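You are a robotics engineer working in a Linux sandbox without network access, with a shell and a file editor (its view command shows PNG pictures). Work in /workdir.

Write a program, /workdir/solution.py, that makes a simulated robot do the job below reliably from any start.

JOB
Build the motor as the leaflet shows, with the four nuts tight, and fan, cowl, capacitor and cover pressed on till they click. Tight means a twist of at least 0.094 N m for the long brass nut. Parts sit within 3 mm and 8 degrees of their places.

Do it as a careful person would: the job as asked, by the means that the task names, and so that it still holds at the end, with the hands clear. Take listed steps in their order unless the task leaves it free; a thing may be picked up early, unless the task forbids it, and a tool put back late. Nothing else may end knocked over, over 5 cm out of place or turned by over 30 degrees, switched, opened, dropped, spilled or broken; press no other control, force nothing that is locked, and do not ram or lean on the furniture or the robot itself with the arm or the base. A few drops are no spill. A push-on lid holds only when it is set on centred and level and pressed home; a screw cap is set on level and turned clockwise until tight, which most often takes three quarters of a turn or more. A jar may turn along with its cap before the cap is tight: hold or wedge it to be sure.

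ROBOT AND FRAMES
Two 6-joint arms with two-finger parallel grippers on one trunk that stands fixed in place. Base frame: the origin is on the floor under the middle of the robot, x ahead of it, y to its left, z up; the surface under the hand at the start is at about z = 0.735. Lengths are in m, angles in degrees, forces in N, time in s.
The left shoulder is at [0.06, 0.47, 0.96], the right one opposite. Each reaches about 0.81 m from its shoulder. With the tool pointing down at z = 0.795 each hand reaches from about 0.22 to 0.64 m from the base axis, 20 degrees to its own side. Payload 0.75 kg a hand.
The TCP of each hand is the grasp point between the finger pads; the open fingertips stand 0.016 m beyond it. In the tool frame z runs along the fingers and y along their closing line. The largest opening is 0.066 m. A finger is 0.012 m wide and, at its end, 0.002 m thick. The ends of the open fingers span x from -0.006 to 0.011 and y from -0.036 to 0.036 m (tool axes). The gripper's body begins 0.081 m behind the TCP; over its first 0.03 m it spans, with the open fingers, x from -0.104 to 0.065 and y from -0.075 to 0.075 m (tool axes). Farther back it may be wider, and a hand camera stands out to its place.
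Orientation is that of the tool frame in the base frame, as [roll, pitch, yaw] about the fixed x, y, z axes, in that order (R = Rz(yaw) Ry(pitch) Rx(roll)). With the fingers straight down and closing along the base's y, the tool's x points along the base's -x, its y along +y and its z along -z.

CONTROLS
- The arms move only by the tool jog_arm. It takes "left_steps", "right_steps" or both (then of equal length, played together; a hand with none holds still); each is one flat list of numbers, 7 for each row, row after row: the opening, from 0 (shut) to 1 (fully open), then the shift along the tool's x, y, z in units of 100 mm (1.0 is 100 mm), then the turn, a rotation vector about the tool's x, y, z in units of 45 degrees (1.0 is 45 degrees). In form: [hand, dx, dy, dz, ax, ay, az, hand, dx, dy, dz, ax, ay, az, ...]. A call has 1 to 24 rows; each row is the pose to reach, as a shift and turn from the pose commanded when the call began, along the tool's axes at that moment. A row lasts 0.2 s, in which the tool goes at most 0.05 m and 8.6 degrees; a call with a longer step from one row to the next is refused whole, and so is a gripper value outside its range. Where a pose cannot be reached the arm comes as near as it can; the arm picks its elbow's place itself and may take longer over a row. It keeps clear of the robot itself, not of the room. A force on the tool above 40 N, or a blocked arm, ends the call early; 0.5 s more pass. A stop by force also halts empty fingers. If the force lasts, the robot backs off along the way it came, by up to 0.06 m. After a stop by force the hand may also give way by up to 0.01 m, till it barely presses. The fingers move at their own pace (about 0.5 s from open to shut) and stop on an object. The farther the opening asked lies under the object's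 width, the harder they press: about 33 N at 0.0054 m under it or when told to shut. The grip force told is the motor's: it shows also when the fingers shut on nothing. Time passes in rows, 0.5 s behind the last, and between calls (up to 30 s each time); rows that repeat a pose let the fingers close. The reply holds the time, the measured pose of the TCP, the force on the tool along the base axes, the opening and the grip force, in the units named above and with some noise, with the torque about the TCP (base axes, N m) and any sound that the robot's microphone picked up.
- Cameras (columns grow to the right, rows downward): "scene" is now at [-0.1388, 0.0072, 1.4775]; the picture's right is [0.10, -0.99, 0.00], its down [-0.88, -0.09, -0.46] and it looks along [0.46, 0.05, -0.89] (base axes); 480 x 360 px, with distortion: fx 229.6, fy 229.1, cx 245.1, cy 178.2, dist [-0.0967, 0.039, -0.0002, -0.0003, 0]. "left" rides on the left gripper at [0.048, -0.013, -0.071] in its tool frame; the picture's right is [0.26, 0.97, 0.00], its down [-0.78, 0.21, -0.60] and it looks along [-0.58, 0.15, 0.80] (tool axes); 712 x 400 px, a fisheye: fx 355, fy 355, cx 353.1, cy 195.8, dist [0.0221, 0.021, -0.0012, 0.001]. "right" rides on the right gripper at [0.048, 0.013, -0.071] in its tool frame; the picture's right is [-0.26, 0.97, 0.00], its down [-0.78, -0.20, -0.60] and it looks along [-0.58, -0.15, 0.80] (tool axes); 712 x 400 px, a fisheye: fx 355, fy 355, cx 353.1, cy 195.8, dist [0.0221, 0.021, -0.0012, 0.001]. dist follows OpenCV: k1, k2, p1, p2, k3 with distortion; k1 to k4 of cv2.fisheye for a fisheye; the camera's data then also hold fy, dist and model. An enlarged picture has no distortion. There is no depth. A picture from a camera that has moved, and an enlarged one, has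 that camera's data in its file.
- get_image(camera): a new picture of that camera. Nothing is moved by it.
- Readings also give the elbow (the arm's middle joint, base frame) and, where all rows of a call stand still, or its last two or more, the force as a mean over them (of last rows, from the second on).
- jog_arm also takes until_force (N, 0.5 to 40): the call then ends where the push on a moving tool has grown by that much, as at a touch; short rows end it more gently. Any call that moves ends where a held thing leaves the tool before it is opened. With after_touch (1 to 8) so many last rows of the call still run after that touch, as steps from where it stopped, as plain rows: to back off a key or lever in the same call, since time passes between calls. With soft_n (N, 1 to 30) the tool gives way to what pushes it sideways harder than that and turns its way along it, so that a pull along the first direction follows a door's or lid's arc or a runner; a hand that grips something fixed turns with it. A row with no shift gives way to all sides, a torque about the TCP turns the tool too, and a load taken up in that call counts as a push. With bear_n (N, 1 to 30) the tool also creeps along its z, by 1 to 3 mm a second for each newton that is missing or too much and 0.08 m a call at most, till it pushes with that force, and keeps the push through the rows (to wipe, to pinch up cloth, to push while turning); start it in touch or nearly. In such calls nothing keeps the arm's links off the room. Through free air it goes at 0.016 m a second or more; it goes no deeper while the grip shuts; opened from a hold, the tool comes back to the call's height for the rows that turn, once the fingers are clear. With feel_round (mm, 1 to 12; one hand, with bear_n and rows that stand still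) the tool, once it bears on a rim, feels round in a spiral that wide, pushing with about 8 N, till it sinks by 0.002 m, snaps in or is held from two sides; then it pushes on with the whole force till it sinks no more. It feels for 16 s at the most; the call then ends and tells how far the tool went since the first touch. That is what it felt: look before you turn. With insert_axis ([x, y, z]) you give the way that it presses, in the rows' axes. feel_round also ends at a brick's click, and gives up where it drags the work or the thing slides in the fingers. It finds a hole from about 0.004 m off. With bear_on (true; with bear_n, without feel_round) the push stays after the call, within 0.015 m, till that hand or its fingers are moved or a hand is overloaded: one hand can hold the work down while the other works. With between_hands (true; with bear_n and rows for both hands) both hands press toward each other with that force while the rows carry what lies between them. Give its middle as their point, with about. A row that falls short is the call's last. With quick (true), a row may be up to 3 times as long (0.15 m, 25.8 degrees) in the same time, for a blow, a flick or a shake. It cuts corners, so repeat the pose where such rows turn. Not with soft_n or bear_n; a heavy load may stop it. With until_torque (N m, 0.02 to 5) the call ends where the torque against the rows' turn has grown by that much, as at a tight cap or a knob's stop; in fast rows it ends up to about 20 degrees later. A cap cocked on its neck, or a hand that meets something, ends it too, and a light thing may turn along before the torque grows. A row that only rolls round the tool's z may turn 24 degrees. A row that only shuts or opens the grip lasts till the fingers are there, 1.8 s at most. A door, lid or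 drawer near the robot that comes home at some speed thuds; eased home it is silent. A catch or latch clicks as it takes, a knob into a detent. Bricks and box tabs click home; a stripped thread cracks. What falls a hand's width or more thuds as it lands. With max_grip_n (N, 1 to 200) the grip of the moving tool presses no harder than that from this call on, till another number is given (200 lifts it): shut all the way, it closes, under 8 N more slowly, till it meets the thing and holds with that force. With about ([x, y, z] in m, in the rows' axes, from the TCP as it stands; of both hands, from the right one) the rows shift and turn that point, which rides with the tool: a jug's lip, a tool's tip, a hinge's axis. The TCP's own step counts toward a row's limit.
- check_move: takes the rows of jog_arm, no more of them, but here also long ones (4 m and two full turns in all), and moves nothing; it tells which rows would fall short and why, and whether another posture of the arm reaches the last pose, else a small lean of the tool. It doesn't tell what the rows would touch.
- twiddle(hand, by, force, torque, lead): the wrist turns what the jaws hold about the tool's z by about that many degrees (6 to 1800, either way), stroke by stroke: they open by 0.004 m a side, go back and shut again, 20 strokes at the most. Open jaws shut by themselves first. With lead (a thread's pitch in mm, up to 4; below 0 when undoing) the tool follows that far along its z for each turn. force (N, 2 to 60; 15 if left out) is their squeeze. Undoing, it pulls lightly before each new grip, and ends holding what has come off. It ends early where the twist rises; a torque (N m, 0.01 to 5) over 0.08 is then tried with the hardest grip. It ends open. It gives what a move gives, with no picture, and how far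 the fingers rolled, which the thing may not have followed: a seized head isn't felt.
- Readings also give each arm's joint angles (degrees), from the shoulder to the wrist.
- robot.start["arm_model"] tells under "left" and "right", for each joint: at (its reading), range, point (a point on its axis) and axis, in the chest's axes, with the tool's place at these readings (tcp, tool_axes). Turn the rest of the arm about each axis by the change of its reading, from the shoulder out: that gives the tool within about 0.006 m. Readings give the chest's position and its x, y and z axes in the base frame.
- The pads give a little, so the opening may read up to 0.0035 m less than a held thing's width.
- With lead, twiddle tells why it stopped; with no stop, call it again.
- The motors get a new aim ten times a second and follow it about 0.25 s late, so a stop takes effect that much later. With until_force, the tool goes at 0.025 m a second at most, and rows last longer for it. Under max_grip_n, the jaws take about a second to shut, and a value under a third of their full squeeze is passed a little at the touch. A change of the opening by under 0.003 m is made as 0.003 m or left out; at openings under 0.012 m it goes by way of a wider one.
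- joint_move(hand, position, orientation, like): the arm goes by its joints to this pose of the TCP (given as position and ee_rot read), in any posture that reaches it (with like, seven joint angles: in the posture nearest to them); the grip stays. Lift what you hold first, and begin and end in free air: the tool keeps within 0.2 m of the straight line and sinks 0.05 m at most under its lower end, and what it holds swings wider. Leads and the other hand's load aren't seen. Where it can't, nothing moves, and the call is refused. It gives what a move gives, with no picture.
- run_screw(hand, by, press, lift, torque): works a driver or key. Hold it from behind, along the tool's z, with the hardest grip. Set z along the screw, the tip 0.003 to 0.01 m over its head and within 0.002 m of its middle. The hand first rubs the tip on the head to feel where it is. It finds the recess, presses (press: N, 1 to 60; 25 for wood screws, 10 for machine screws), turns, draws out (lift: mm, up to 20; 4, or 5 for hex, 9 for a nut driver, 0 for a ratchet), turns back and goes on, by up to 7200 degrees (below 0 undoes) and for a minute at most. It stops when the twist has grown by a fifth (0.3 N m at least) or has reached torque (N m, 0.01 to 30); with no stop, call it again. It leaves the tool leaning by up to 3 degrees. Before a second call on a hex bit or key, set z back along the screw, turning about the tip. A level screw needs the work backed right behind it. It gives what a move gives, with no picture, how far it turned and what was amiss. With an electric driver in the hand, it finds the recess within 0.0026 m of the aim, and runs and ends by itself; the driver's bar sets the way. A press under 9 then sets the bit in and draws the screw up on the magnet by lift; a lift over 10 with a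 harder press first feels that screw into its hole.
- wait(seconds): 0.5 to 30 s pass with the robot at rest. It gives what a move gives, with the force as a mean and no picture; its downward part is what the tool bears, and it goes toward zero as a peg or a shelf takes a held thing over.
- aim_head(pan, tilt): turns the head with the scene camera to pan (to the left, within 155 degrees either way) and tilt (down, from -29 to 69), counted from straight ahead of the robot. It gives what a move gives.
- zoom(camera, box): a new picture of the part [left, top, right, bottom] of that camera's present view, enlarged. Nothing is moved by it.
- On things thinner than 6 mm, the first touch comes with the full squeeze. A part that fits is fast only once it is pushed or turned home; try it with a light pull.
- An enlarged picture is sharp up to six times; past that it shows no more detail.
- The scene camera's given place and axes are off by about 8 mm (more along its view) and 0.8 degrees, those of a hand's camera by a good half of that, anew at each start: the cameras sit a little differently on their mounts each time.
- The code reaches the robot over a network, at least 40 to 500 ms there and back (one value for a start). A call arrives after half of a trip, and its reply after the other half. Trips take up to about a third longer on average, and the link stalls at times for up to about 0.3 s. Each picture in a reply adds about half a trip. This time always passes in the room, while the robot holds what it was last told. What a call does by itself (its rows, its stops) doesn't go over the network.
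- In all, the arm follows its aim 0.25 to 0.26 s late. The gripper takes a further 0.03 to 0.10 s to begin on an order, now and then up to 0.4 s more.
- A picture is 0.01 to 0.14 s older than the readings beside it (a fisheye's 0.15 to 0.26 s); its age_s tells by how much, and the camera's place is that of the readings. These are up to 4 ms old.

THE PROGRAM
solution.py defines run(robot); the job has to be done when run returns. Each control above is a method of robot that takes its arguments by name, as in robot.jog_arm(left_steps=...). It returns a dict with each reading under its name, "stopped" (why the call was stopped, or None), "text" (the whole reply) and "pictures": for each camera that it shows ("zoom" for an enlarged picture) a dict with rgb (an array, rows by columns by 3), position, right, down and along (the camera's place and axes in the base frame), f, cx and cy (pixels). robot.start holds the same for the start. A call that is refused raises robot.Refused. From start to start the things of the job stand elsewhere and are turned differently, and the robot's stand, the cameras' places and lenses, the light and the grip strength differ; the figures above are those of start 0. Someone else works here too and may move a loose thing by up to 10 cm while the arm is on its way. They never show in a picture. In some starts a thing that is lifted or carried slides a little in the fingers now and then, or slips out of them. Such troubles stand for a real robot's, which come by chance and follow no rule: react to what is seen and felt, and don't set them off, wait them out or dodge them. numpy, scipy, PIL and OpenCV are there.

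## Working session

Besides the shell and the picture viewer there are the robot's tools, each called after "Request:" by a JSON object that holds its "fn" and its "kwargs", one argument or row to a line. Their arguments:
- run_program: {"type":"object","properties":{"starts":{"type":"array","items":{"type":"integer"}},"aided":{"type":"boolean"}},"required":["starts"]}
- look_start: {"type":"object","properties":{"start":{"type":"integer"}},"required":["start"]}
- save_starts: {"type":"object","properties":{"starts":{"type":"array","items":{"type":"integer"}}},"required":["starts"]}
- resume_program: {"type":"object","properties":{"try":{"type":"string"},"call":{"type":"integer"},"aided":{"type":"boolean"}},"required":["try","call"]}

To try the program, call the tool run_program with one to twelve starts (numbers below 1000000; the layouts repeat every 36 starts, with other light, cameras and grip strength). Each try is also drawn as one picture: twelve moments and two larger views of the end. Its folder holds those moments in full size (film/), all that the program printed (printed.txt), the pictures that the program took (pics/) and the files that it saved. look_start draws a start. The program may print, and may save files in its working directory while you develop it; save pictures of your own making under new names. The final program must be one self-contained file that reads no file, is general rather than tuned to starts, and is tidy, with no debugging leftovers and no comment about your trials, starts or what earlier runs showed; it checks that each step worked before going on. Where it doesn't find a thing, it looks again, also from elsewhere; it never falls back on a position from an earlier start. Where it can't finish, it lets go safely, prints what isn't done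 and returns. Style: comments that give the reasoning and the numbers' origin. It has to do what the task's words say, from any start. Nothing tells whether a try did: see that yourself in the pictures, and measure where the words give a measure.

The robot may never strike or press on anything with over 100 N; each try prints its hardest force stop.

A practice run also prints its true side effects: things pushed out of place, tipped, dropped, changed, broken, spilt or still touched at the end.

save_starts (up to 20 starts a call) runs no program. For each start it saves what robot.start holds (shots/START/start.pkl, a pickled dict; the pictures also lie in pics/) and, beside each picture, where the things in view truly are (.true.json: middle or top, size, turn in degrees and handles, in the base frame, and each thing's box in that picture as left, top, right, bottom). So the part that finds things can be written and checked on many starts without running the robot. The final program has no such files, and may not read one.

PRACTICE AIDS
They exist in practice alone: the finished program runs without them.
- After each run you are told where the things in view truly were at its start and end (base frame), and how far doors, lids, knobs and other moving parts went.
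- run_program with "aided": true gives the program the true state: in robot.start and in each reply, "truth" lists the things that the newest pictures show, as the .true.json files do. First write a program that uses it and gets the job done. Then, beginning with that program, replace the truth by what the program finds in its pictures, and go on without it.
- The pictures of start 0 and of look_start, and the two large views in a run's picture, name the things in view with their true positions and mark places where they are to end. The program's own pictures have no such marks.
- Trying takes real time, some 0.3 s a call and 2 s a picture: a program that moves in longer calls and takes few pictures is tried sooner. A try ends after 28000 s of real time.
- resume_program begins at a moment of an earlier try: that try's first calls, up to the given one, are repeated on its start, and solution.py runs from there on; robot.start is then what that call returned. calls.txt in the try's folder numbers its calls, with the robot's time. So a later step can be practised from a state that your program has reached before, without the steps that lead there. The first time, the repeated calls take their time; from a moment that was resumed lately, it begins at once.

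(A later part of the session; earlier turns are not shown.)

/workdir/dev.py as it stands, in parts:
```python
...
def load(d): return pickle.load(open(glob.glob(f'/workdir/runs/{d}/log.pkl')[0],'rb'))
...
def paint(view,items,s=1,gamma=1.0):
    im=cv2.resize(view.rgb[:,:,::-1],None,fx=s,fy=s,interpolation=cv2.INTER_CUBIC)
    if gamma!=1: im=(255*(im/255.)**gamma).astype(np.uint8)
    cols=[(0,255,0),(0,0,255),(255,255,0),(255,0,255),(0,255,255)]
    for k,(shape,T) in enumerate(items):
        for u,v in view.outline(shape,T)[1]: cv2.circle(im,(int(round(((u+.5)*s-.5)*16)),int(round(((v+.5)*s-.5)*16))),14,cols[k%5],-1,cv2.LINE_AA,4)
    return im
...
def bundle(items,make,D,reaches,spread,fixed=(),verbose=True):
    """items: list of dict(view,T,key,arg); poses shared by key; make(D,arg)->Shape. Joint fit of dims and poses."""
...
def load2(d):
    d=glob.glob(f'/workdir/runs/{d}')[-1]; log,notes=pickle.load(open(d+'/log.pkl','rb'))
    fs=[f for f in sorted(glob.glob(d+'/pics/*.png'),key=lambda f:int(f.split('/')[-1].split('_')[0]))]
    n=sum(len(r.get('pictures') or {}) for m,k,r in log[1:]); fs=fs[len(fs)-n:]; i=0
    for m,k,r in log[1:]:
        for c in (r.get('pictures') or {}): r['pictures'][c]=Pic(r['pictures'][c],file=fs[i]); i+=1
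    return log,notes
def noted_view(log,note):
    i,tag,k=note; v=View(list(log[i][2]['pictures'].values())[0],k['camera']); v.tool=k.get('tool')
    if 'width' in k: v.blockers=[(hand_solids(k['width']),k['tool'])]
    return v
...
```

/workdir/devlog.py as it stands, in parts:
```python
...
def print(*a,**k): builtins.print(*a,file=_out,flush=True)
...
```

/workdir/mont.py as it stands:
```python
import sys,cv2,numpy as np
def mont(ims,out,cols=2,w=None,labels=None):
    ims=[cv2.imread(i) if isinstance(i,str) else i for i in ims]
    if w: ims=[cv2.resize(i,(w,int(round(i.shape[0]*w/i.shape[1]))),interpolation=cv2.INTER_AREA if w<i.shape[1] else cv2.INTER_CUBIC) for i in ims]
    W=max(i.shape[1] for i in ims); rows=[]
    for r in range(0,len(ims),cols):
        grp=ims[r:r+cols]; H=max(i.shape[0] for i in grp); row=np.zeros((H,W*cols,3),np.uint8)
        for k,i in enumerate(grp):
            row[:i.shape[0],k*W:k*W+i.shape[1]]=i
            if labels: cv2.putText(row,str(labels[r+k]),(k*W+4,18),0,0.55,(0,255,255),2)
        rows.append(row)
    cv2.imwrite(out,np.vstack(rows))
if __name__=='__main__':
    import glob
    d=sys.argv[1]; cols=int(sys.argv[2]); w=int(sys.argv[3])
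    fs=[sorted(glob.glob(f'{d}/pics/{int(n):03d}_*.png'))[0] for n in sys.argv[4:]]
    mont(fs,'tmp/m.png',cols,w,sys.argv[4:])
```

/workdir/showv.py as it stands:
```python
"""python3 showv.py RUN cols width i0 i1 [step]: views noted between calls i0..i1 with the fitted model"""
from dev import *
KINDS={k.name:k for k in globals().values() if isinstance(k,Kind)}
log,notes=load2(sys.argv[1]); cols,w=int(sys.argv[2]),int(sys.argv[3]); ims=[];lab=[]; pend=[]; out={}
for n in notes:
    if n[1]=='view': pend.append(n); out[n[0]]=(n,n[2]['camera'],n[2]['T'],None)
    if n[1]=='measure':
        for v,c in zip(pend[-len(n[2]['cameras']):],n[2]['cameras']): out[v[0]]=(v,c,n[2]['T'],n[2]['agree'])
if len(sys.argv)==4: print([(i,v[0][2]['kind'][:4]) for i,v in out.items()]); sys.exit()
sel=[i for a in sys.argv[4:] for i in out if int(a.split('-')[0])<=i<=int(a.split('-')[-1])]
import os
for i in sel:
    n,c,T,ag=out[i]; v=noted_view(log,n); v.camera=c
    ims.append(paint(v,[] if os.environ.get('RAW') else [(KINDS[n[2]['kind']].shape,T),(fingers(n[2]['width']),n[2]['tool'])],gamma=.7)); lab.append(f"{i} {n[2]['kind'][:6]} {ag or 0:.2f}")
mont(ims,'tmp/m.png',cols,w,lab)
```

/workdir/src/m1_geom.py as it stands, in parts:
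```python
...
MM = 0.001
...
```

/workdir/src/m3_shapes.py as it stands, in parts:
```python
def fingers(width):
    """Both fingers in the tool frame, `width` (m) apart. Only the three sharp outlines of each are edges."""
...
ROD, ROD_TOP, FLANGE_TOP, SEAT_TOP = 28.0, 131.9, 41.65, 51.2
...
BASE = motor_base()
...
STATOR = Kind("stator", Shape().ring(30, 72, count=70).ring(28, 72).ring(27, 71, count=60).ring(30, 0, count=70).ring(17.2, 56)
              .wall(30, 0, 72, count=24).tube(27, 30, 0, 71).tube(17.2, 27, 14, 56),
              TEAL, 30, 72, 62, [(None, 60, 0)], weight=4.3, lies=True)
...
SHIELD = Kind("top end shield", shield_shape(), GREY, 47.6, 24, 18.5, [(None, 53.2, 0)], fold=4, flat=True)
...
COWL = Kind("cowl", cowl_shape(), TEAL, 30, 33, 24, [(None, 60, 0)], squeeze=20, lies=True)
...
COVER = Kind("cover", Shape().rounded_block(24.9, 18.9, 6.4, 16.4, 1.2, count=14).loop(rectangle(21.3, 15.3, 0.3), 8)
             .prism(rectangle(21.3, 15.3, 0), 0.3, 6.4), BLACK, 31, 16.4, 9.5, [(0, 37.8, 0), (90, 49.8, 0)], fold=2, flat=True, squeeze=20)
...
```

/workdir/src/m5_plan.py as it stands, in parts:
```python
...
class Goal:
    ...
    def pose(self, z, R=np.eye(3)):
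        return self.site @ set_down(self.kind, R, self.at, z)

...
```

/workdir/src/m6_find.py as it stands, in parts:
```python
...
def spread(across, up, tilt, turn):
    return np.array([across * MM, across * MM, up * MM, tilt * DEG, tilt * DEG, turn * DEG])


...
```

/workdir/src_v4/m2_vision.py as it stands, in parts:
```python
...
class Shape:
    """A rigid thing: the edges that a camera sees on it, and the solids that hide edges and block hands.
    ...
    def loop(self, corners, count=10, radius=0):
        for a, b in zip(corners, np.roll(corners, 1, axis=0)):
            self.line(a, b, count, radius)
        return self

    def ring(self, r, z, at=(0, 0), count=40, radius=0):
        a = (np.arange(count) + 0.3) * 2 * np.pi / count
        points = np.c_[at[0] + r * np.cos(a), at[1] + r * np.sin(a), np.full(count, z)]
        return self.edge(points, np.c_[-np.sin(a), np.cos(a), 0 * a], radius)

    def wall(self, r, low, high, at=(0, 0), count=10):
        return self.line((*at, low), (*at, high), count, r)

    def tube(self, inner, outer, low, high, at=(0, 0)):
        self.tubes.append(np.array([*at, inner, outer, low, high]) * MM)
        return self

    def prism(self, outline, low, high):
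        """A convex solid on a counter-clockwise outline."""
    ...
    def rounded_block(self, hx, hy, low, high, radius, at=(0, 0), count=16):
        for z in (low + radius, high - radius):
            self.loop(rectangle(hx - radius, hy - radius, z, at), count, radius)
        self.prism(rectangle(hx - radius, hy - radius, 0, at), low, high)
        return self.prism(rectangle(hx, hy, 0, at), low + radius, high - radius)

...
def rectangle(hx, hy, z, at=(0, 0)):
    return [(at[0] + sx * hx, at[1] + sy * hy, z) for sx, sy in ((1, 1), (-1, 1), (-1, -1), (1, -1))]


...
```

```bash
cd /workdir && python3 - <<'EOF'
import pickle,glob
log,notes=pickle.load(open('/workdir/runs/018_start8/log.pkl','rb'))
for i in range(905,948):
    m,k,r=log[i]
    if r.get('truth'): print(i,m,[t['name'] for t in r['truth']]); 
print([i for i,(m,k,r) in enumerate(log) if r.get('truth')][:30])
EOF
python3 showv.py 018_start3 4 400 842-900; cp tmp/m.png tmp/m1.png;  python3 showv.py 018_start8 4 400 915-947
```

```text
905 zoom ['wave spring', 'small ball bearing', 'small ball bearing', 'small stator', 'small rotor', 'top end shield', 'tie rod washer', 'tie rod washer', 'tie rod washer', 'tie rod washer', 'slinger ring', 'long brass nut', 'long brass nut', 'long brass nut', 'long brass nut', 'cooling fan']
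906 jog_arm ['wave spring', 'small ball bearing', 'small ball bearing', 'small stator', 'small rotor', 'top end shield', 'tie rod washer', 'tie rod washer', 'tie rod washer', 'tie rod washer', 'slinger ring', 'long brass nut', 'long brass nut', 'long brass nut', 'long brass nut', 'cooling fan']
907 jog_arm ['wave spring', 'small ball bearing', 'small ball bearing', 'small stator', 'small rotor', 'top end shield', 'tie rod washer', 'tie rod washer', 'tie rod washer', 'tie rod washer', 'slinger ring', 'long brass nut', 'long brass nut', 'long brass nut', 'long brass nut', 'cooling fan']
908 jog_arm ['wave spring', 'small ball bearing', 'small ball bearing', 'small stator', 'small rotor', 'top end shield', 'tie rod washer', 'tie rod washer', 'tie rod washer', 'tie rod washer', 'slinger ring', 'long brass nut', 'long brass nut', 'long brass nut', 'long brass nut', 'cooling fan']
909 jog_arm ['wave spring', 'small ball bearing', 'small ball bearing', 'small stator', 'small rotor', 'top end shield', 'tie rod washer', 'tie rod washer', 'tie rod washer', 'tie rod washer', 'slinger ring', 'long brass nut', 'long brass nut', 'long brass nut', 'long brass nut', 'cooling fan']
910 jog_arm ['wave spring', 'small ball bearing', 'small ball bearing', 'small stator', 'small rotor', 'top end shield', 'tie rod washer', 'tie rod washer', 'tie rod washer', 'tie rod washer', 'slinger ring', 'long brass nut', 'long brass nut', 'long brass nut', 'long brass nut', 'cooling fan']
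911 jog_arm ['wave spring', 'small ball bearing', 'small ball bearing', 'small stator', 'small rotor', 'top end shield', 'tie rod washer', 'tie rod washer', 'tie rod washer', 'tie rod washer', 'slinger ring', 'long brass nut', 'long brass nut', 'long brass nut', 'long brass nut', 'cooling fan']
912 zoom ['wave spring', 'small ball bearing', 'small ball bearing', 'small stator', 'small rotor', 'top end shield', 'tie rod washer', 'tie rod washer', 'tie rod washer', 'tie rod washer', 'slinger ring', 'long brass nut', 'long brass nut', 'long brass nut', 'long brass nut', 'cooling fan']
913 jog_arm ['wave spring', 'small ball bearing', 'small ball bearing', 'small stator', 'small rotor', 'top end shield', 'tie rod washer', 'tie rod washer', 'tie rod washer', 'tie rod washer', 'slinger ring', 'long brass nut', 'long brass nut', 'long brass nut', 'long brass nut', 'cooling fan']
914 zoom ['wave spring', 'small ball bearing', 'small ball bearing', 'small stator', 'small rotor', 'top end shield', 'tie rod washer', 'tie rod washer', 'tie rod washer', 'tie rod washer', 'slinger ring', 'long brass nut', 'long brass nut', 'long brass nut', 'long brass nut', 'cooling fan']
915 jog_arm ['wave spring', 'small ball bearing', 'small ball bearing', 'small stator', 'small rotor', 'top end shield', 'tie rod washer', 'tie rod washer', 'tie rod washer', 'tie rod washer', 'slinger ring', 'long brass nut', 'long brass nut', 'long brass nut', 'long brass nut', 'cooling fan']
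916 zoom ['wave spring', 'small ball bearing', 'small ball bearing', 'small stator', 'small rotor', 'top end shield', 'tie rod washer', 'tie rod washer', 'tie rod washer', 'tie rod washer', 'slinger ring', 'long brass nut', 'long brass nut', 'long brass nut', 'long brass nut', 'cooling fan']
917 zoom ['wave spring', 'small ball bearing', 'small ball bearing', 'small stator', 'small rotor', 'top end shield', 'tie rod washer', 'tie rod washer', 'tie rod washer', 'tie rod washer', 'slinger ring', 'long brass nut', 'long brass nut', 'long brass nut', 'long brass nut', 'cooling fan']
918 jog_arm ['wave spring', 'small ball bearing', 'small ball bearing', 'small stator', 'small rotor', 'top end shield', 'tie rod washer', 'tie rod washer', 'tie rod washer', 'tie rod washer', 'slinger ring', 'long brass nut', 'long brass nut', 'long brass nut', 'long brass nut', 'cooling fan']
919 jog_arm ['wave spring', 'small ball bearing', 'small ball bearing', 'small stator', 'small rotor', 'top end shield', 'tie rod washer', 'tie rod washer', 'tie rod washer', 'tie rod washer', 'slinger ring', 'long brass nut', 'long brass nut', 'long brass nut', 'long brass nut', 'cooling fan']
920 jog_arm ['wave spring', 'small ball bearing', 'small ball bearing', 'small stator', 'small rotor', 'top end shield', 'tie rod washer', 'tie rod washer', 'tie rod washer', 'tie rod washer', 'slinger ring', 'long brass nut', 'long brass nut', 'long brass nut', 'long brass nut', 'cooling fan']
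921 zoom ['wave spring', 'small ball bearing', 'small ball bearing', 'small stator', 'small rotor', 'top end shield', 'tie rod washer', 'tie rod washer', 'tie rod washer', 'tie rod washer', 'slinger ring', 'long brass nut', 'long brass nut', 'long brass nut', 'long brass nut', 'cooling fan']
922 zoom ['wave spring', 'small ball bearing', 'small ball bearing', 'small stator', 'small rotor', 'top end shield', 'tie rod washer', 'tie rod washer', 'tie rod washer', 'tie rod washer', 'slinger ring', 'long brass nut', 'long brass nut', 'long brass nut', 'long brass nut', 'cooling fan']
923 jog_arm ['wave spring', 'small ball bearing', 'small ball bearing', 'small stator', 'small rotor', 'top end shield', 'tie rod washer', 'tie rod washer', 'tie rod washer', 'tie rod washer', 'slinger ring', 'long brass nut', 'long brass nut', 'long brass nut', 'long brass nut', 'cooling fan']
924 jog_arm ['wave spring', 'small ball bearing', 'small ball bearing', 'small stator', 'small rotor', 'top end shield', 'tie rod washer', 'tie rod washer', 'tie rod washer', 'tie rod washer', 'slinger ring', 'long brass nut', 'long brass nut', 'long brass nut', 'long brass nut', 'cooling fan']
925 wait ['wave spring', 'small ball bearing', 'small ball bearing', 'small stator', 'small rotor', 'top end shield', 'tie rod washer', 'tie rod washer', 'tie rod washer', 'tie rod washer', 'slinger ring', 'long brass nut', 'long brass nut', 'long brass nut', 'long brass nut', 'cooling fan']
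926 jog_arm ['wave spring', 'small ball bearing', 'small ball bearing', 'small stator', 'small rotor', 'top end shield', 'tie rod washer', 'tie rod washer', 'tie rod washer', 'tie rod washer', 'slinger ring', 'long brass nut', 'long brass nut', 'long brass nut', 'long brass nut', 'cooling fan']
927 zoom ['wave spring', 'small ball bearing', 'small ball bearing', 'small stator', 'small rotor', 'top end shield', 'tie rod washer', 'tie rod washer', 'tie rod washer', 'tie rod washer', 'slinger ring', 'long brass nut', 'long brass nut', 'long brass nut', 'long brass nut', 'cooling fan']
928 zoom ['wave spring', 'small ball bearing', 'small ball bearing', 'small stator', 'small rotor', 'top end shield', 'tie rod washer', 'tie rod washer', 'tie rod washer', 'tie rod washer', 'slinger ring', 'long brass nut', 'long brass nut', 'long brass nut', 'long brass nut', 'cooling fan']
929 jog_arm ['wave spring', 'small ball bearing', 'small ball bearing', 'small stator', 'small rotor', 'top end shield', 'tie rod washer', 'tie rod washer', 'tie rod washer', 'tie rod washer', 'slinger ring', 'long brass nut', 'long brass nut', 'long brass nut', 'long brass nut', 'cooling fan']
930 jog_arm ['wave spring', 'small ball bearing', 'small ball bearing', 'small stator', 'small rotor', 'top end shield', 'tie rod washer', 'tie rod washer', 'tie rod washer', 'tie rod washer', 'slinger ring', 'long brass nut', 'long brass nut', 'long brass nut', 'long brass nut', 'cooling fan']
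931 zoom ['wave spring', 'small ball bearing', 'small ball bearing', 'small stator', 'small rotor', 'top end shield', 'tie rod washer', 'tie rod washer', 'tie rod washer', 'tie rod washer', 'slinger ring', 'long brass nut', 'long brass nut', 'long brass nut', 'long brass nut', 'cooling fan']
932 jog_arm ['wave spring', 'small ball bearing', 'small ball bearing', 'small stator', 'small rotor', 'top end shield', 'tie rod washer', 'tie rod washer', 'tie rod washer', 'tie rod washer', 'slinger ring', 'long brass nut', 'long brass nut', 'long brass nut', 'long brass nut', 'cooling fan']
933 jog_arm ['wave spring', 'small ball bearing', 'small ball bearing', 'small stator', 'small rotor', 'top end shield', 'tie rod washer', 'tie rod washer', 'tie rod washer', 'tie rod washer', 'slinger ring', 'long brass nut', 'long brass nut', 'long brass nut', 'long brass nut', 'cooling fan']
934 jog_arm ['wave spring', 'small ball bearing', 'small ball bearing', 'small stator', 'small rotor', 'top end shield', 'tie rod washer', 'tie rod washer', 'tie rod washer', 'tie rod washer', 'slinger ring', 'long brass nut', 'long brass nut', 'long brass nut', 'long brass nut', 'cooling fan']
935 jog_arm ['wave spring', 'small ball bearing', 'small ball bearing', 'small stator', 'small rotor', 'top end shield', 'tie rod washer', 'tie rod washer', 'tie rod washer', 'tie rod washer', 'slinger ring', 'long brass nut', 'long brass nut', 'long brass nut', 'long brass nut', 'cooling fan']
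936 jog_arm ['wave spring', 'small ball bearing', 'small ball bearing', 'small stator', 'small rotor', 'top end shield', 'tie rod washer', 'tie rod washer', 'tie rod washer', 'tie rod washer', 'slinger ring', 'long brass nut', 'long brass nut', 'long brass nut', 'long brass nut', 'cooling fan']
937 jog_arm ['wave spring', 'small ball bearing', 'small ball bearing', 'small stator', 'small rotor', 'top end shield', 'tie rod washer', 'tie rod washer', 'tie rod washer', 'tie rod washer', 'slinger ring', 'long brass nut', 'long brass nut', 'long brass nut', 'long brass nut', 'cooling fan']
938 jog_arm ['wave spring', 'small ball bearing', 'small ball bearing', 'small stator', 'small rotor', 'top end shield', 'tie rod washer', 'tie rod washer', 'tie rod washer', 'tie rod washer', 'slinger ring', 'long brass nut', 'long brass nut', 'long brass nut', 'long brass nut', 'cooling fan']
939 jog_arm ['wave spring', 'small ball bearing', 'small ball bearing', 'small stator', 'small rotor', 'top end shield', 'tie rod washer', 'tie rod washer', 'tie rod washer', 'tie rod washer', 'slinger ring', 'long brass nut', 'long brass nut', 'long brass nut', 'long brass nut', 'cooling fan']
940 jog_arm ['wave spring', 'small ball bearing', 'small ball bearing', 'small stator', 'small rotor', 'top end shield', 'tie rod washer', 'tie rod washer', 'tie rod washer', 'tie rod washer', 'slinger ring', 'long brass nut', 'long brass nut', 'long brass nut', 'long brass nut', 'cooling fan']
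941 jog_arm ['wave spring', 'small ball bearing', 'small ball bearing', 'small stator', 'small rotor', 'top end shield', 'tie rod washer', 'tie rod washer', 'tie rod washer', 'tie rod washer', 'slinger ring', 'long brass nut', 'long brass nut', 'long brass nut', 'long brass nut', 'cooling fan']
942 jog_arm ['wave spring', 'small ball bearing', 'small ball bearing', 'small stator', 'small rotor', 'top end shield', 'tie rod washer', 'tie rod washer', 'tie rod washer', 'tie rod washer', 'slinger ring', 'long brass nut', 'long brass nut', 'long brass nut', 'long brass nut', 'cooling fan']
943 jog_arm ['wave spring', 'small ball bearing', 'small ball bearing', 'small stator', 'small rotor', 'top end shield', 'tie rod washer', 'tie rod washer', 'tie rod washer', 'tie rod washer', 'slinger ring', 'long brass nut', 'long brass nut', 'long brass nut', 'long brass nut', 'cooling fan']
944 jog_arm ['wave spring', 'small ball bearing', 'small ball bearing', 'small stator', 'small rotor', 'top end shield', 'tie rod washer', 'tie rod washer', 'tie rod washer', 'tie rod washer', 'slinger ring', 'long brass nut', 'long brass nut', 'long brass nut', 'long brass nut', 'cooling fan']
945 jog_arm ['wave spring', 'small ball bearing', 'small ball bearing', 'small stator', 'small rotor', 'top end shield', 'tie rod washer', 'tie rod washer', 'tie rod washer', 'tie rod washer', 'slinger ring', 'long brass nut', 'long brass nut', 'long brass nut', 'long brass nut', 'cooling fan']
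946 jog_arm ['wave spring', 'small ball bearing', 'small ball bearing', 'small stator', 'small rotor', 'top end shield', 'tie rod washer', 'tie rod washer', 'tie rod washer', 'tie rod washer', 'slinger ring', 'long brass nut', 'long brass nut', 'long brass nut', 'long brass nut', 'cooling fan']
947 jog_arm ['wave spring', 'small ball bearing', 'small ball bearing', 'small stator', 'small rotor', 'top end shield', 'tie rod washer', 'tie rod washer', 'tie rod washer', 'tie rod washer', 'slinger ring', 'long brass nut', 'long brass nut', 'long brass nut', 'long brass nut', 'cooling fan']
[0, 1, 2, 3, 4, 5, 6, 7, 8, 9, 10, 11, 12, 13, 14, 15, 16, 17, 18, 19, 20, 21, 22, 23, 24, 25, 26, 27, 28, 29]
```

View /workdir/tmp/m1.png

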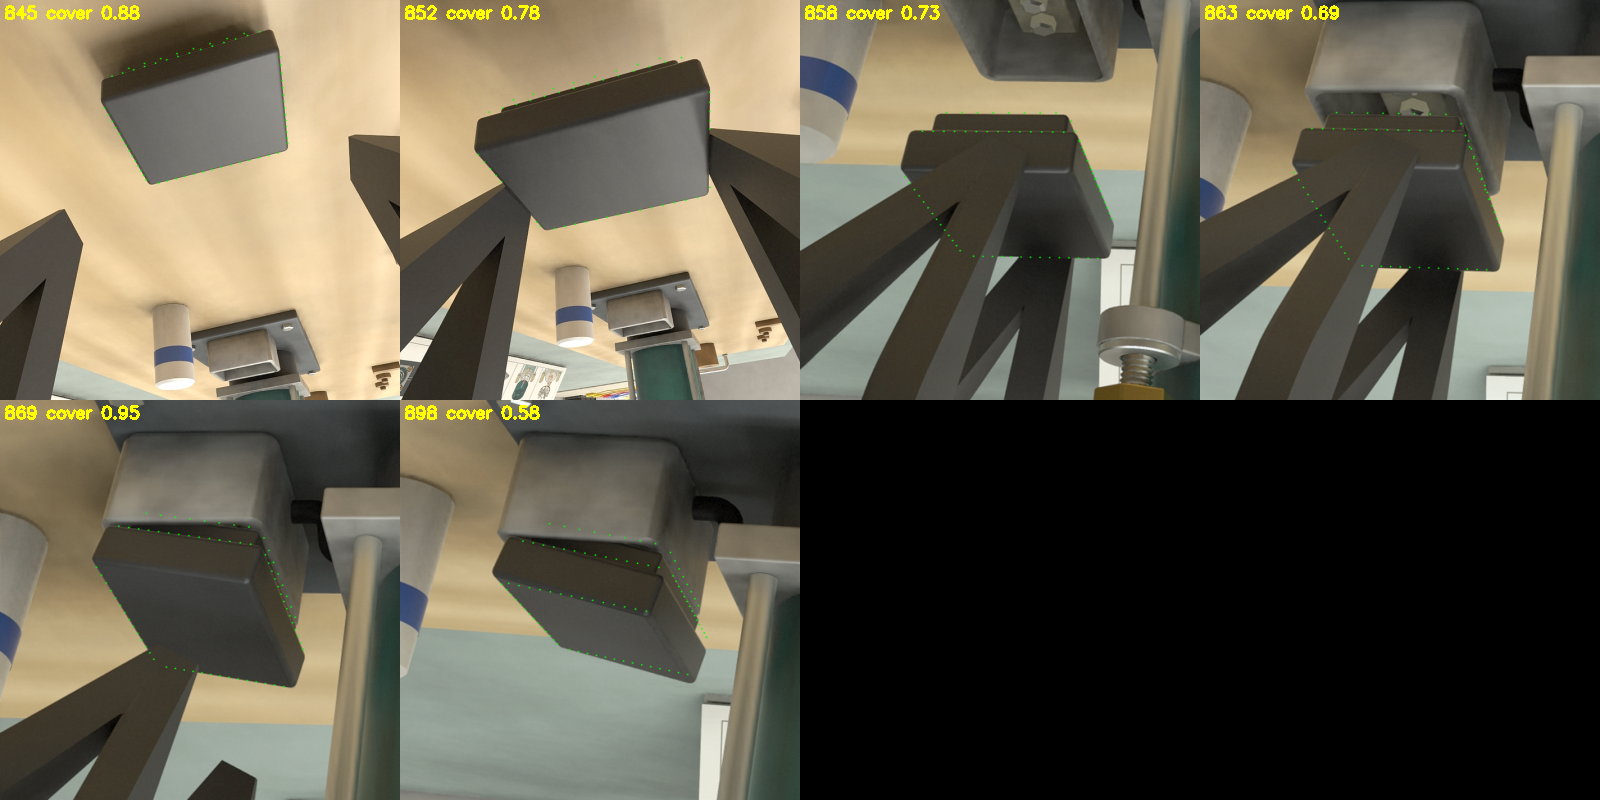

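View /workdir/tmp/m.png

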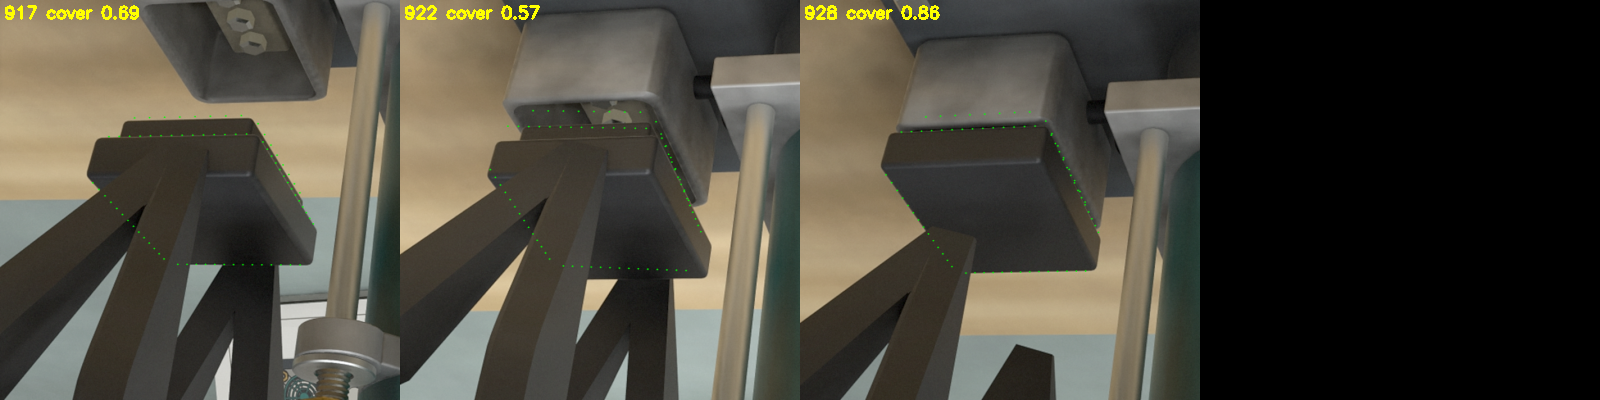

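View /workdir/runs/018_start8/film.png

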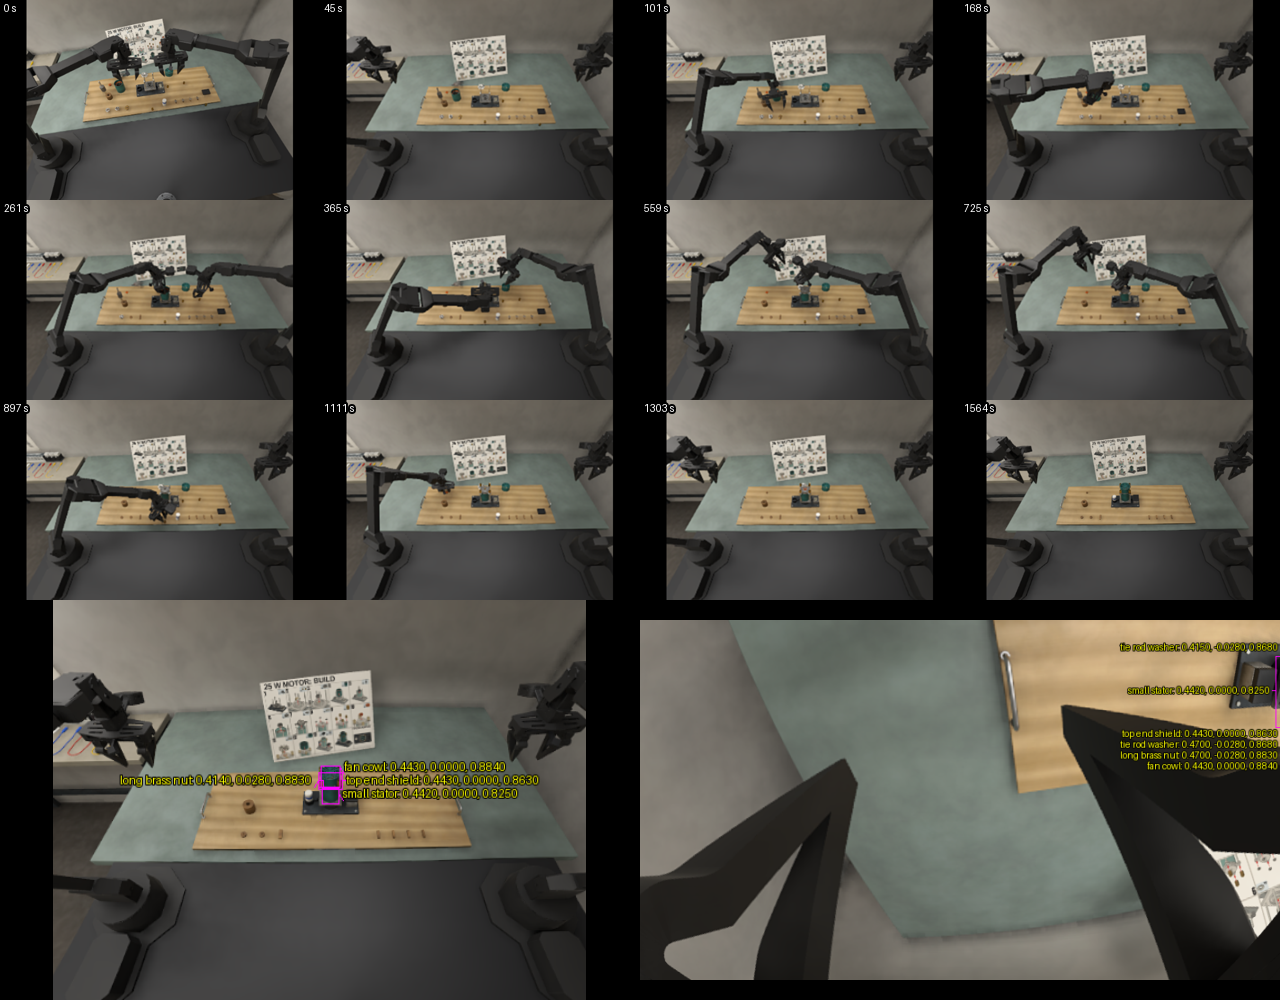

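```bash
cd /workdir && ls runs/018_start8 runs/018_start8/film; ls start0/pics; python3 -c "
import json,glob
for f in sorted(glob.glob('shots/8/pics/*.true.json')+glob.glob('shots/8/*.true.json'))[:1]:
    d=json.load(open(f)); print(f, type(d), [ (t['name'],t.get('centre')) for t in (d if isinstance(d,list) else d.get('things',[]))][-6:], list(d.keys()) if isinstance(d,dict) else '')
"
```

```text
runs/018_start8:
calls.txt
film
film.png
log.pkl
out.txt
pics
printed.txt
solution.py

runs/018_start8/film:
00_0s.png
01_45s.png
02_101s.png
03_168s.png
04_261s.png
05_365s.png
06_559s.png
07_725s.png
08_897s.png
09_1111s.png
10_1303s.png
11_1564s.png
000_left.json
000_left.png
000_right.json
000_right.png
000_scene.json
000_scene.png
shots/8/pics/000_left.true.json <class 'dict'> [('slinger ring', [0.527, 0.28, 0.755]), ('long brass nut', [0.259, -0.336, 0.744]), ('long brass nut', [0.437, -0.121, 0.756]), ('long brass nut', [0.279, 0.003, 0.756]), ('long brass nut', [0.45, -0.238, 0.756]), ('cooling fan', [0.582, 0.028, 0.754])] ['time_s', 'things']
```

```bash
cd /workdir && cat > showv.py <<'EOF'
"""[RAW=1|BASE=1] python3 showv.py RUN cols width i|i-j ...: views noted between calls with the fitted model"""
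from dev import *
import os
KINDS={k.name:k for k in globals().values() if isinstance(k,Kind)}
def views_in(log,notes):
    pend=[]; out={}; used=set()
    pics=[i for i,l in enumerate(log) if l[2].get('pictures') and l[0] in('zoom','get_image')]
    vs=[n for n in notes if n[1] in('view','measure')]
    for j,n in enumerate(vs):
        if n[1]=='view':
            later=sum(1 for m in vs[j+1:j+3] if m[1]=='view' and m[0]==n[0]); i=[p for p in pics if p<=n[0]][-1-later]
            n=(i,n[1],n[2]); pend.append(n); out[i]=(n,n[2]['camera'],n[2]['T'],None)
        else:
            for v,c in zip(pend[-len(n[2]['cameras']):],n[2]['cameras']): out[v[0]]=(v,c,n[2]['T'],n[2]['agree'])
    return out
if __name__=='__main__':
    log,notes=load2(sys.argv[1]); cols,w=int(sys.argv[2]),int(sys.argv[3]); ims=[];lab=[]; out=views_in(log,notes)
    if len(sys.argv)==4: print(' '.join(f"{i}:{v[0][2]['kind'][:3]}" for i,v in out.items())); sys.exit()
    for i in [i for a in sys.argv[4:] for i in out if int(a.split('-')[0])<=i<=int(a.split('-')[-1])]:
        n,c,T,ag=out[i]; v=noted_view(log,n); v.camera=c
        items=[] if os.environ.get('RAW') else [(KINDS[n[2]['kind']].shape,T),(BASE,np.eye(4)) if os.environ.get('BASE') else (fingers(n[2]['width']),n[2]['tool'])]
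        ims.append(paint(v,items,gamma=.7)); lab.append(f"{i} {n[2]['kind'][:6]} {ag or 0:.2f}")
    mont(ims,'tmp/m.png',cols,w,lab)
EOF
BASE=1 python3 showv.py 018_start8 3 530 916-928
```

```text
(no output)
```

View /workdir/tmp/m.png

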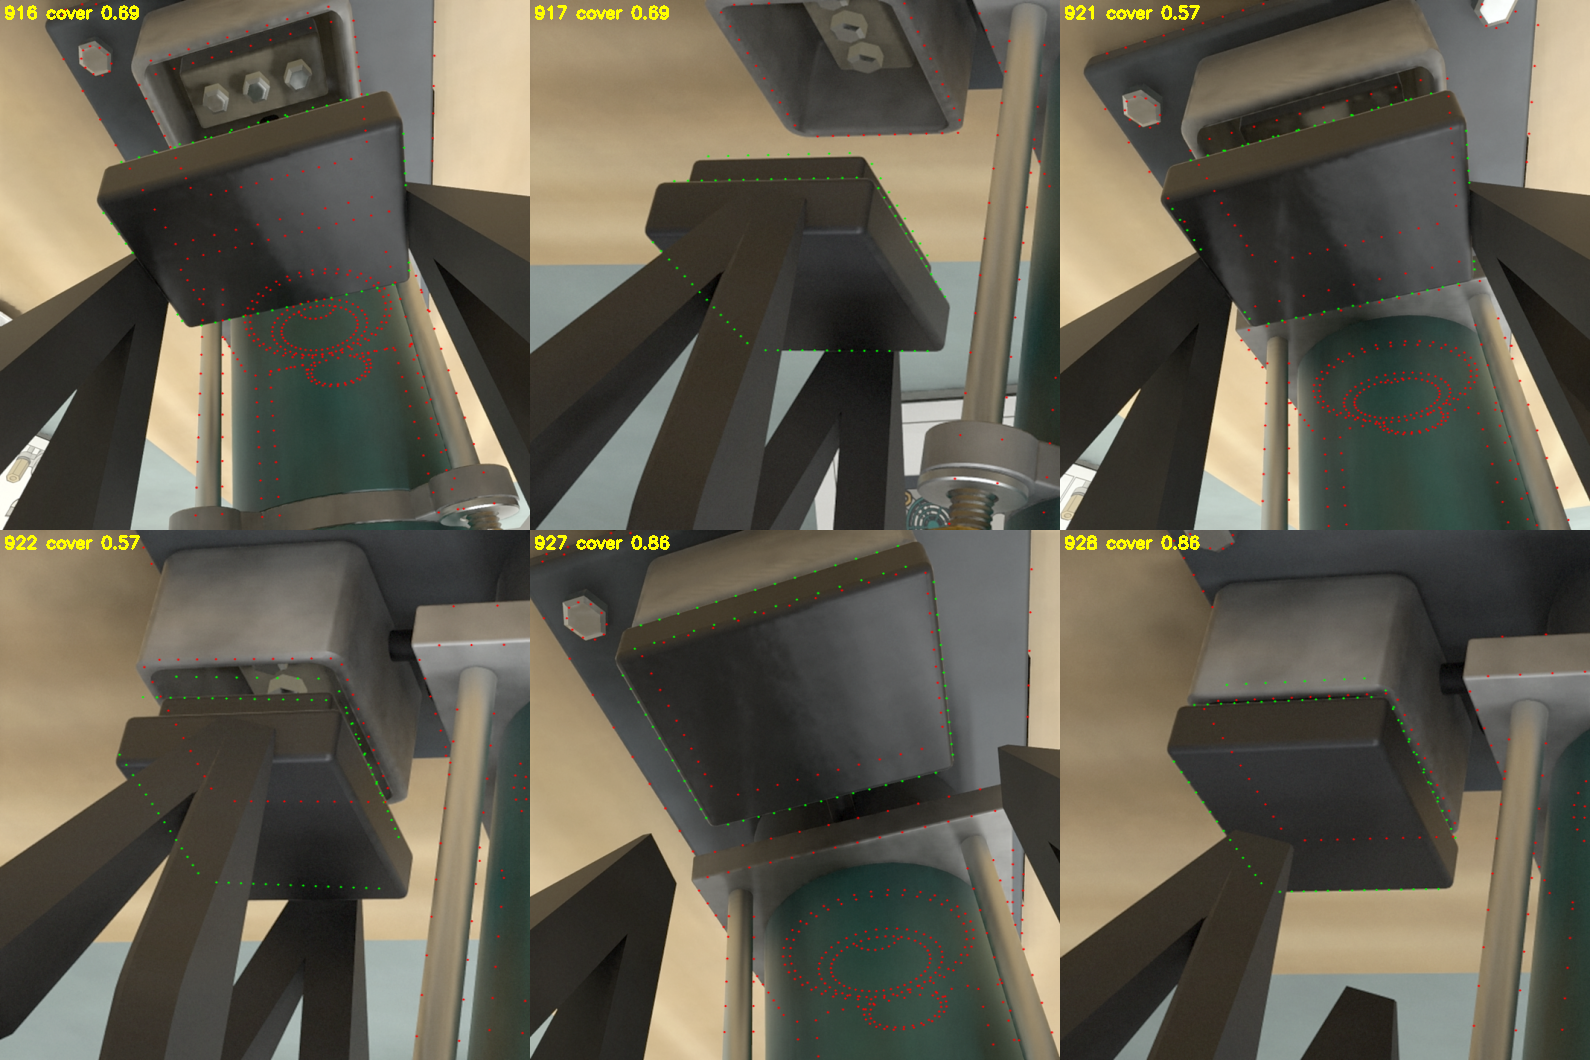

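```bash
cd /workdir && export OMP_NUM_THREADS=1 && cat > boxfit.py <<'EOF'
from showv import *
items=[]
for s in (3,5,6,8,10,12):
    log,notes=load2(f'018_start{s}'); out=views_in(log,notes)
    sel=[i for i,(n,c,T,ag) in out.items() if n[2]['kind']=='cover' and 55*MM<T[2,3]<75*MM and np.linalg.norm(T[:2,3]-[0,-.07])<.008][:2]
    for i in sel:
        n,c,T,ag=out[i]; v=noted_view(log,n); v.camera=c; v.blockers+= [(COVER.shape,T),(STATOR.shape,pose([0,0,.04165])),(SHIELD.shape,pose([0,0,.1036])),(COWL.shape,pose([0,0,.1196]))]
        items.append(dict(view=v,T=np.eye(4),key=(s,i)))
print(len(items))
def make(D,arg):
    shape = Shape().rounded_block(50, 95, 0, 8.1, 2.25, count=20).tube(0, 28, 0, 34)
    shape.loop(rectangle(36.85, 36.85, FLANGE_TOP), 14).loop(rectangle(36.85, 36.85, 34), 10).prism(rectangle(36.85, 36.85, 0), 34, FLANGE_TOP)
    for x, y, _ in rectangle(ROD, ROD, 0): shape.wall(2.9, FLANGE_TOP + 2, ROD_TOP - 2, (x, y), 14).tube(0, 2.9, FLANGE_TOP, ROD_TOP - 1, (x, y))
    for x, y, _ in rectangle(40.05, 84.6, 0): shape.ring(3.75, 11.05, (x, y), 10)
    shape.loop(rectangle(D['ax'],D['ay'],D['top'],(0,D['y'])),14).loop(rectangle(D['ix'],D['iy'],D['top'],(0,D['y'])),14)
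    return shape.prism(rectangle(24,18,0,(0,-72)),8.1,32)
for y0 in (-70,-72):
    D,T=bundle(items,make,dict(ax=24.5,ay=18.5,ix=22,iy=16,top=34,y=y0),np.array([1.5,1,.7,.5,.4])*MM,spread(.6,.6,.12,.12))
mont([paint(it['view'],[(make(D,None),T[it['key']])],gamma=.7) for it in items[:6]],'tmp/m.png',3,530,['']*6)
EOF
python3 boxfit.py; sed -n 1,75p src/m2_vision.py
```

```text
12
med res mm 0.03873351345662641 {'ax': '24.95~0.06', 'ay': '17.87~0.08', 'ix': '22.37~0.07', 'iy': '16.44~0.11', 'top': '33.45~0.13', 'y': '-70.27~0.08'}
med res mm 0.035517776131539475 {'ax': '24.95~0.06', 'ay': '18.61~0.07', 'ix': '22.40~0.07', 'iy': '16.14~0.05', 'top': '33.44~0.13', 'y': '-71.98~0.06'}
# ---------------------------------------------------------------- models of solid things

class Shape:
    """A rigid thing: the edges that a camera sees on it, and the solids that hide edges and block hands.

    All sizes are given in mm. An edge with a radius is a rounded one or a cylinder's wall: it shows
    where the line of sight grazes it.
    """

    def __init__(self):
        self.edges = np.zeros((0, 7))  # point, tangent, signed radius
        self.tubes, self.hulls = [], []

    def edge(self, points, tangents, radius):
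        for r in (radius, -radius) if radius else (0,):
            self.edges = np.vstack([self.edges, np.c_[points * MM, unit(tangents), np.full(len(points), r * MM)]])
        return self

    def line(self, a, b, count=10, radius=0):
        a, b = np.array(a, float), np.array(b, float)
        share = (np.arange(count)[:, None] + 0.75) / (count + 0.5)
        return self.edge(a + share * (b - a), np.tile(b - a, (count, 1)), radius)

    def loop(self, corners, count=10, radius=0):
        for a, b in zip(corners, np.roll(corners, 1, axis=0)):
            self.line(a, b, count, radius)
        return self

    def ring(self, r, z, at=(0, 0), count=40, radius=0):
        a = (np.arange(count) + 0.3) * 2 * np.pi / count
        points = np.c_[at[0] + r * np.cos(a), at[1] + r * np.sin(a), np.full(count, z)]
        return self.edge(points, np.c_[-np.sin(a), np.cos(a), 0 * a], radius)

    def wall(self, r, low, high, at=(0, 0), count=10):
        return self.line((*at, low), (*at, high), count, r)

    def tube(self, inner, outer, low, high, at=(0, 0)):
        self.tubes.append(np.array([*at, inner, outer, low, high]) * MM)
        return self

    def prism(self, outline, low, high):
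        """A convex solid on a counter-clockwise outline."""
        outline = np.array(outline, float)[:, :2] * MM
        along = np.roll(outline, -1, axis=0) - outline
        normal = unit(np.c_[along[:, 1], -along[:, 0]])
        self.hulls.append(np.vstack([np.c_[normal, 0 * normal[:, 0], (normal * outline).sum(1)],
                                     [0, 0, 1, high * MM], [0, 0, -1, -low * MM]]))
        return self

    def rounded_block(self, hx, hy, low, high, radius, at=(0, 0), count=16):
        for z in (low + radius, high - radius):
            self.loop(rectangle(hx - radius, hy - radius, z, at), count, radius)
        self.prism(rectangle(hx - radius, hy - radius, 0, at), low, high)
        return self.prism(rectangle(hx, hy, 0, at), low + radius, high - radius)

    def add(self, other, T):
        """Take in another shape that stands upright at T."""
        R, p = T[:3, :3], T[:3, 3]
        self.edges = np.vstack([self.edges, np.c_[apply(T, other.edges[:, :3]), other.edges[:, 3:6] @ R.T, other.edges[:, 6]]])
        self.tubes += [np.r_[apply(T, [*tube[:2], 0])[:2], tube[2:4], tube[4:] + p[2]] for tube in other.tubes]
        self.hulls += [np.c_[hull[:, :3] @ R.T, hull[:, 3] + hull[:, :3] @ R.T @ p] for hull in other.hulls]
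        return self

    def outline(self, eye):
        """The edges' points and tangents as seen from `eye`, both in the shape's own frame."""
        P, T, r = self.edges[:, :3], self.edges[:, 3:6], self.edges[:, 6:]
        out = eye - P
        out -= (out * T).sum(1, keepdims=True) * T
        far = np.maximum(np.linalg.norm(out, axis=1, keepdims=True), np.abs(r) + 1e-6)
        out /= far
        return P + r * r / far * out + r * np.sqrt(1 - (r / far) ** 2) * np.cross(T, out), T

    def hides(self, P, eye, skin):
        """Which points lie behind the solids, each made thinner by `skin`."""
        D = eye - P
```

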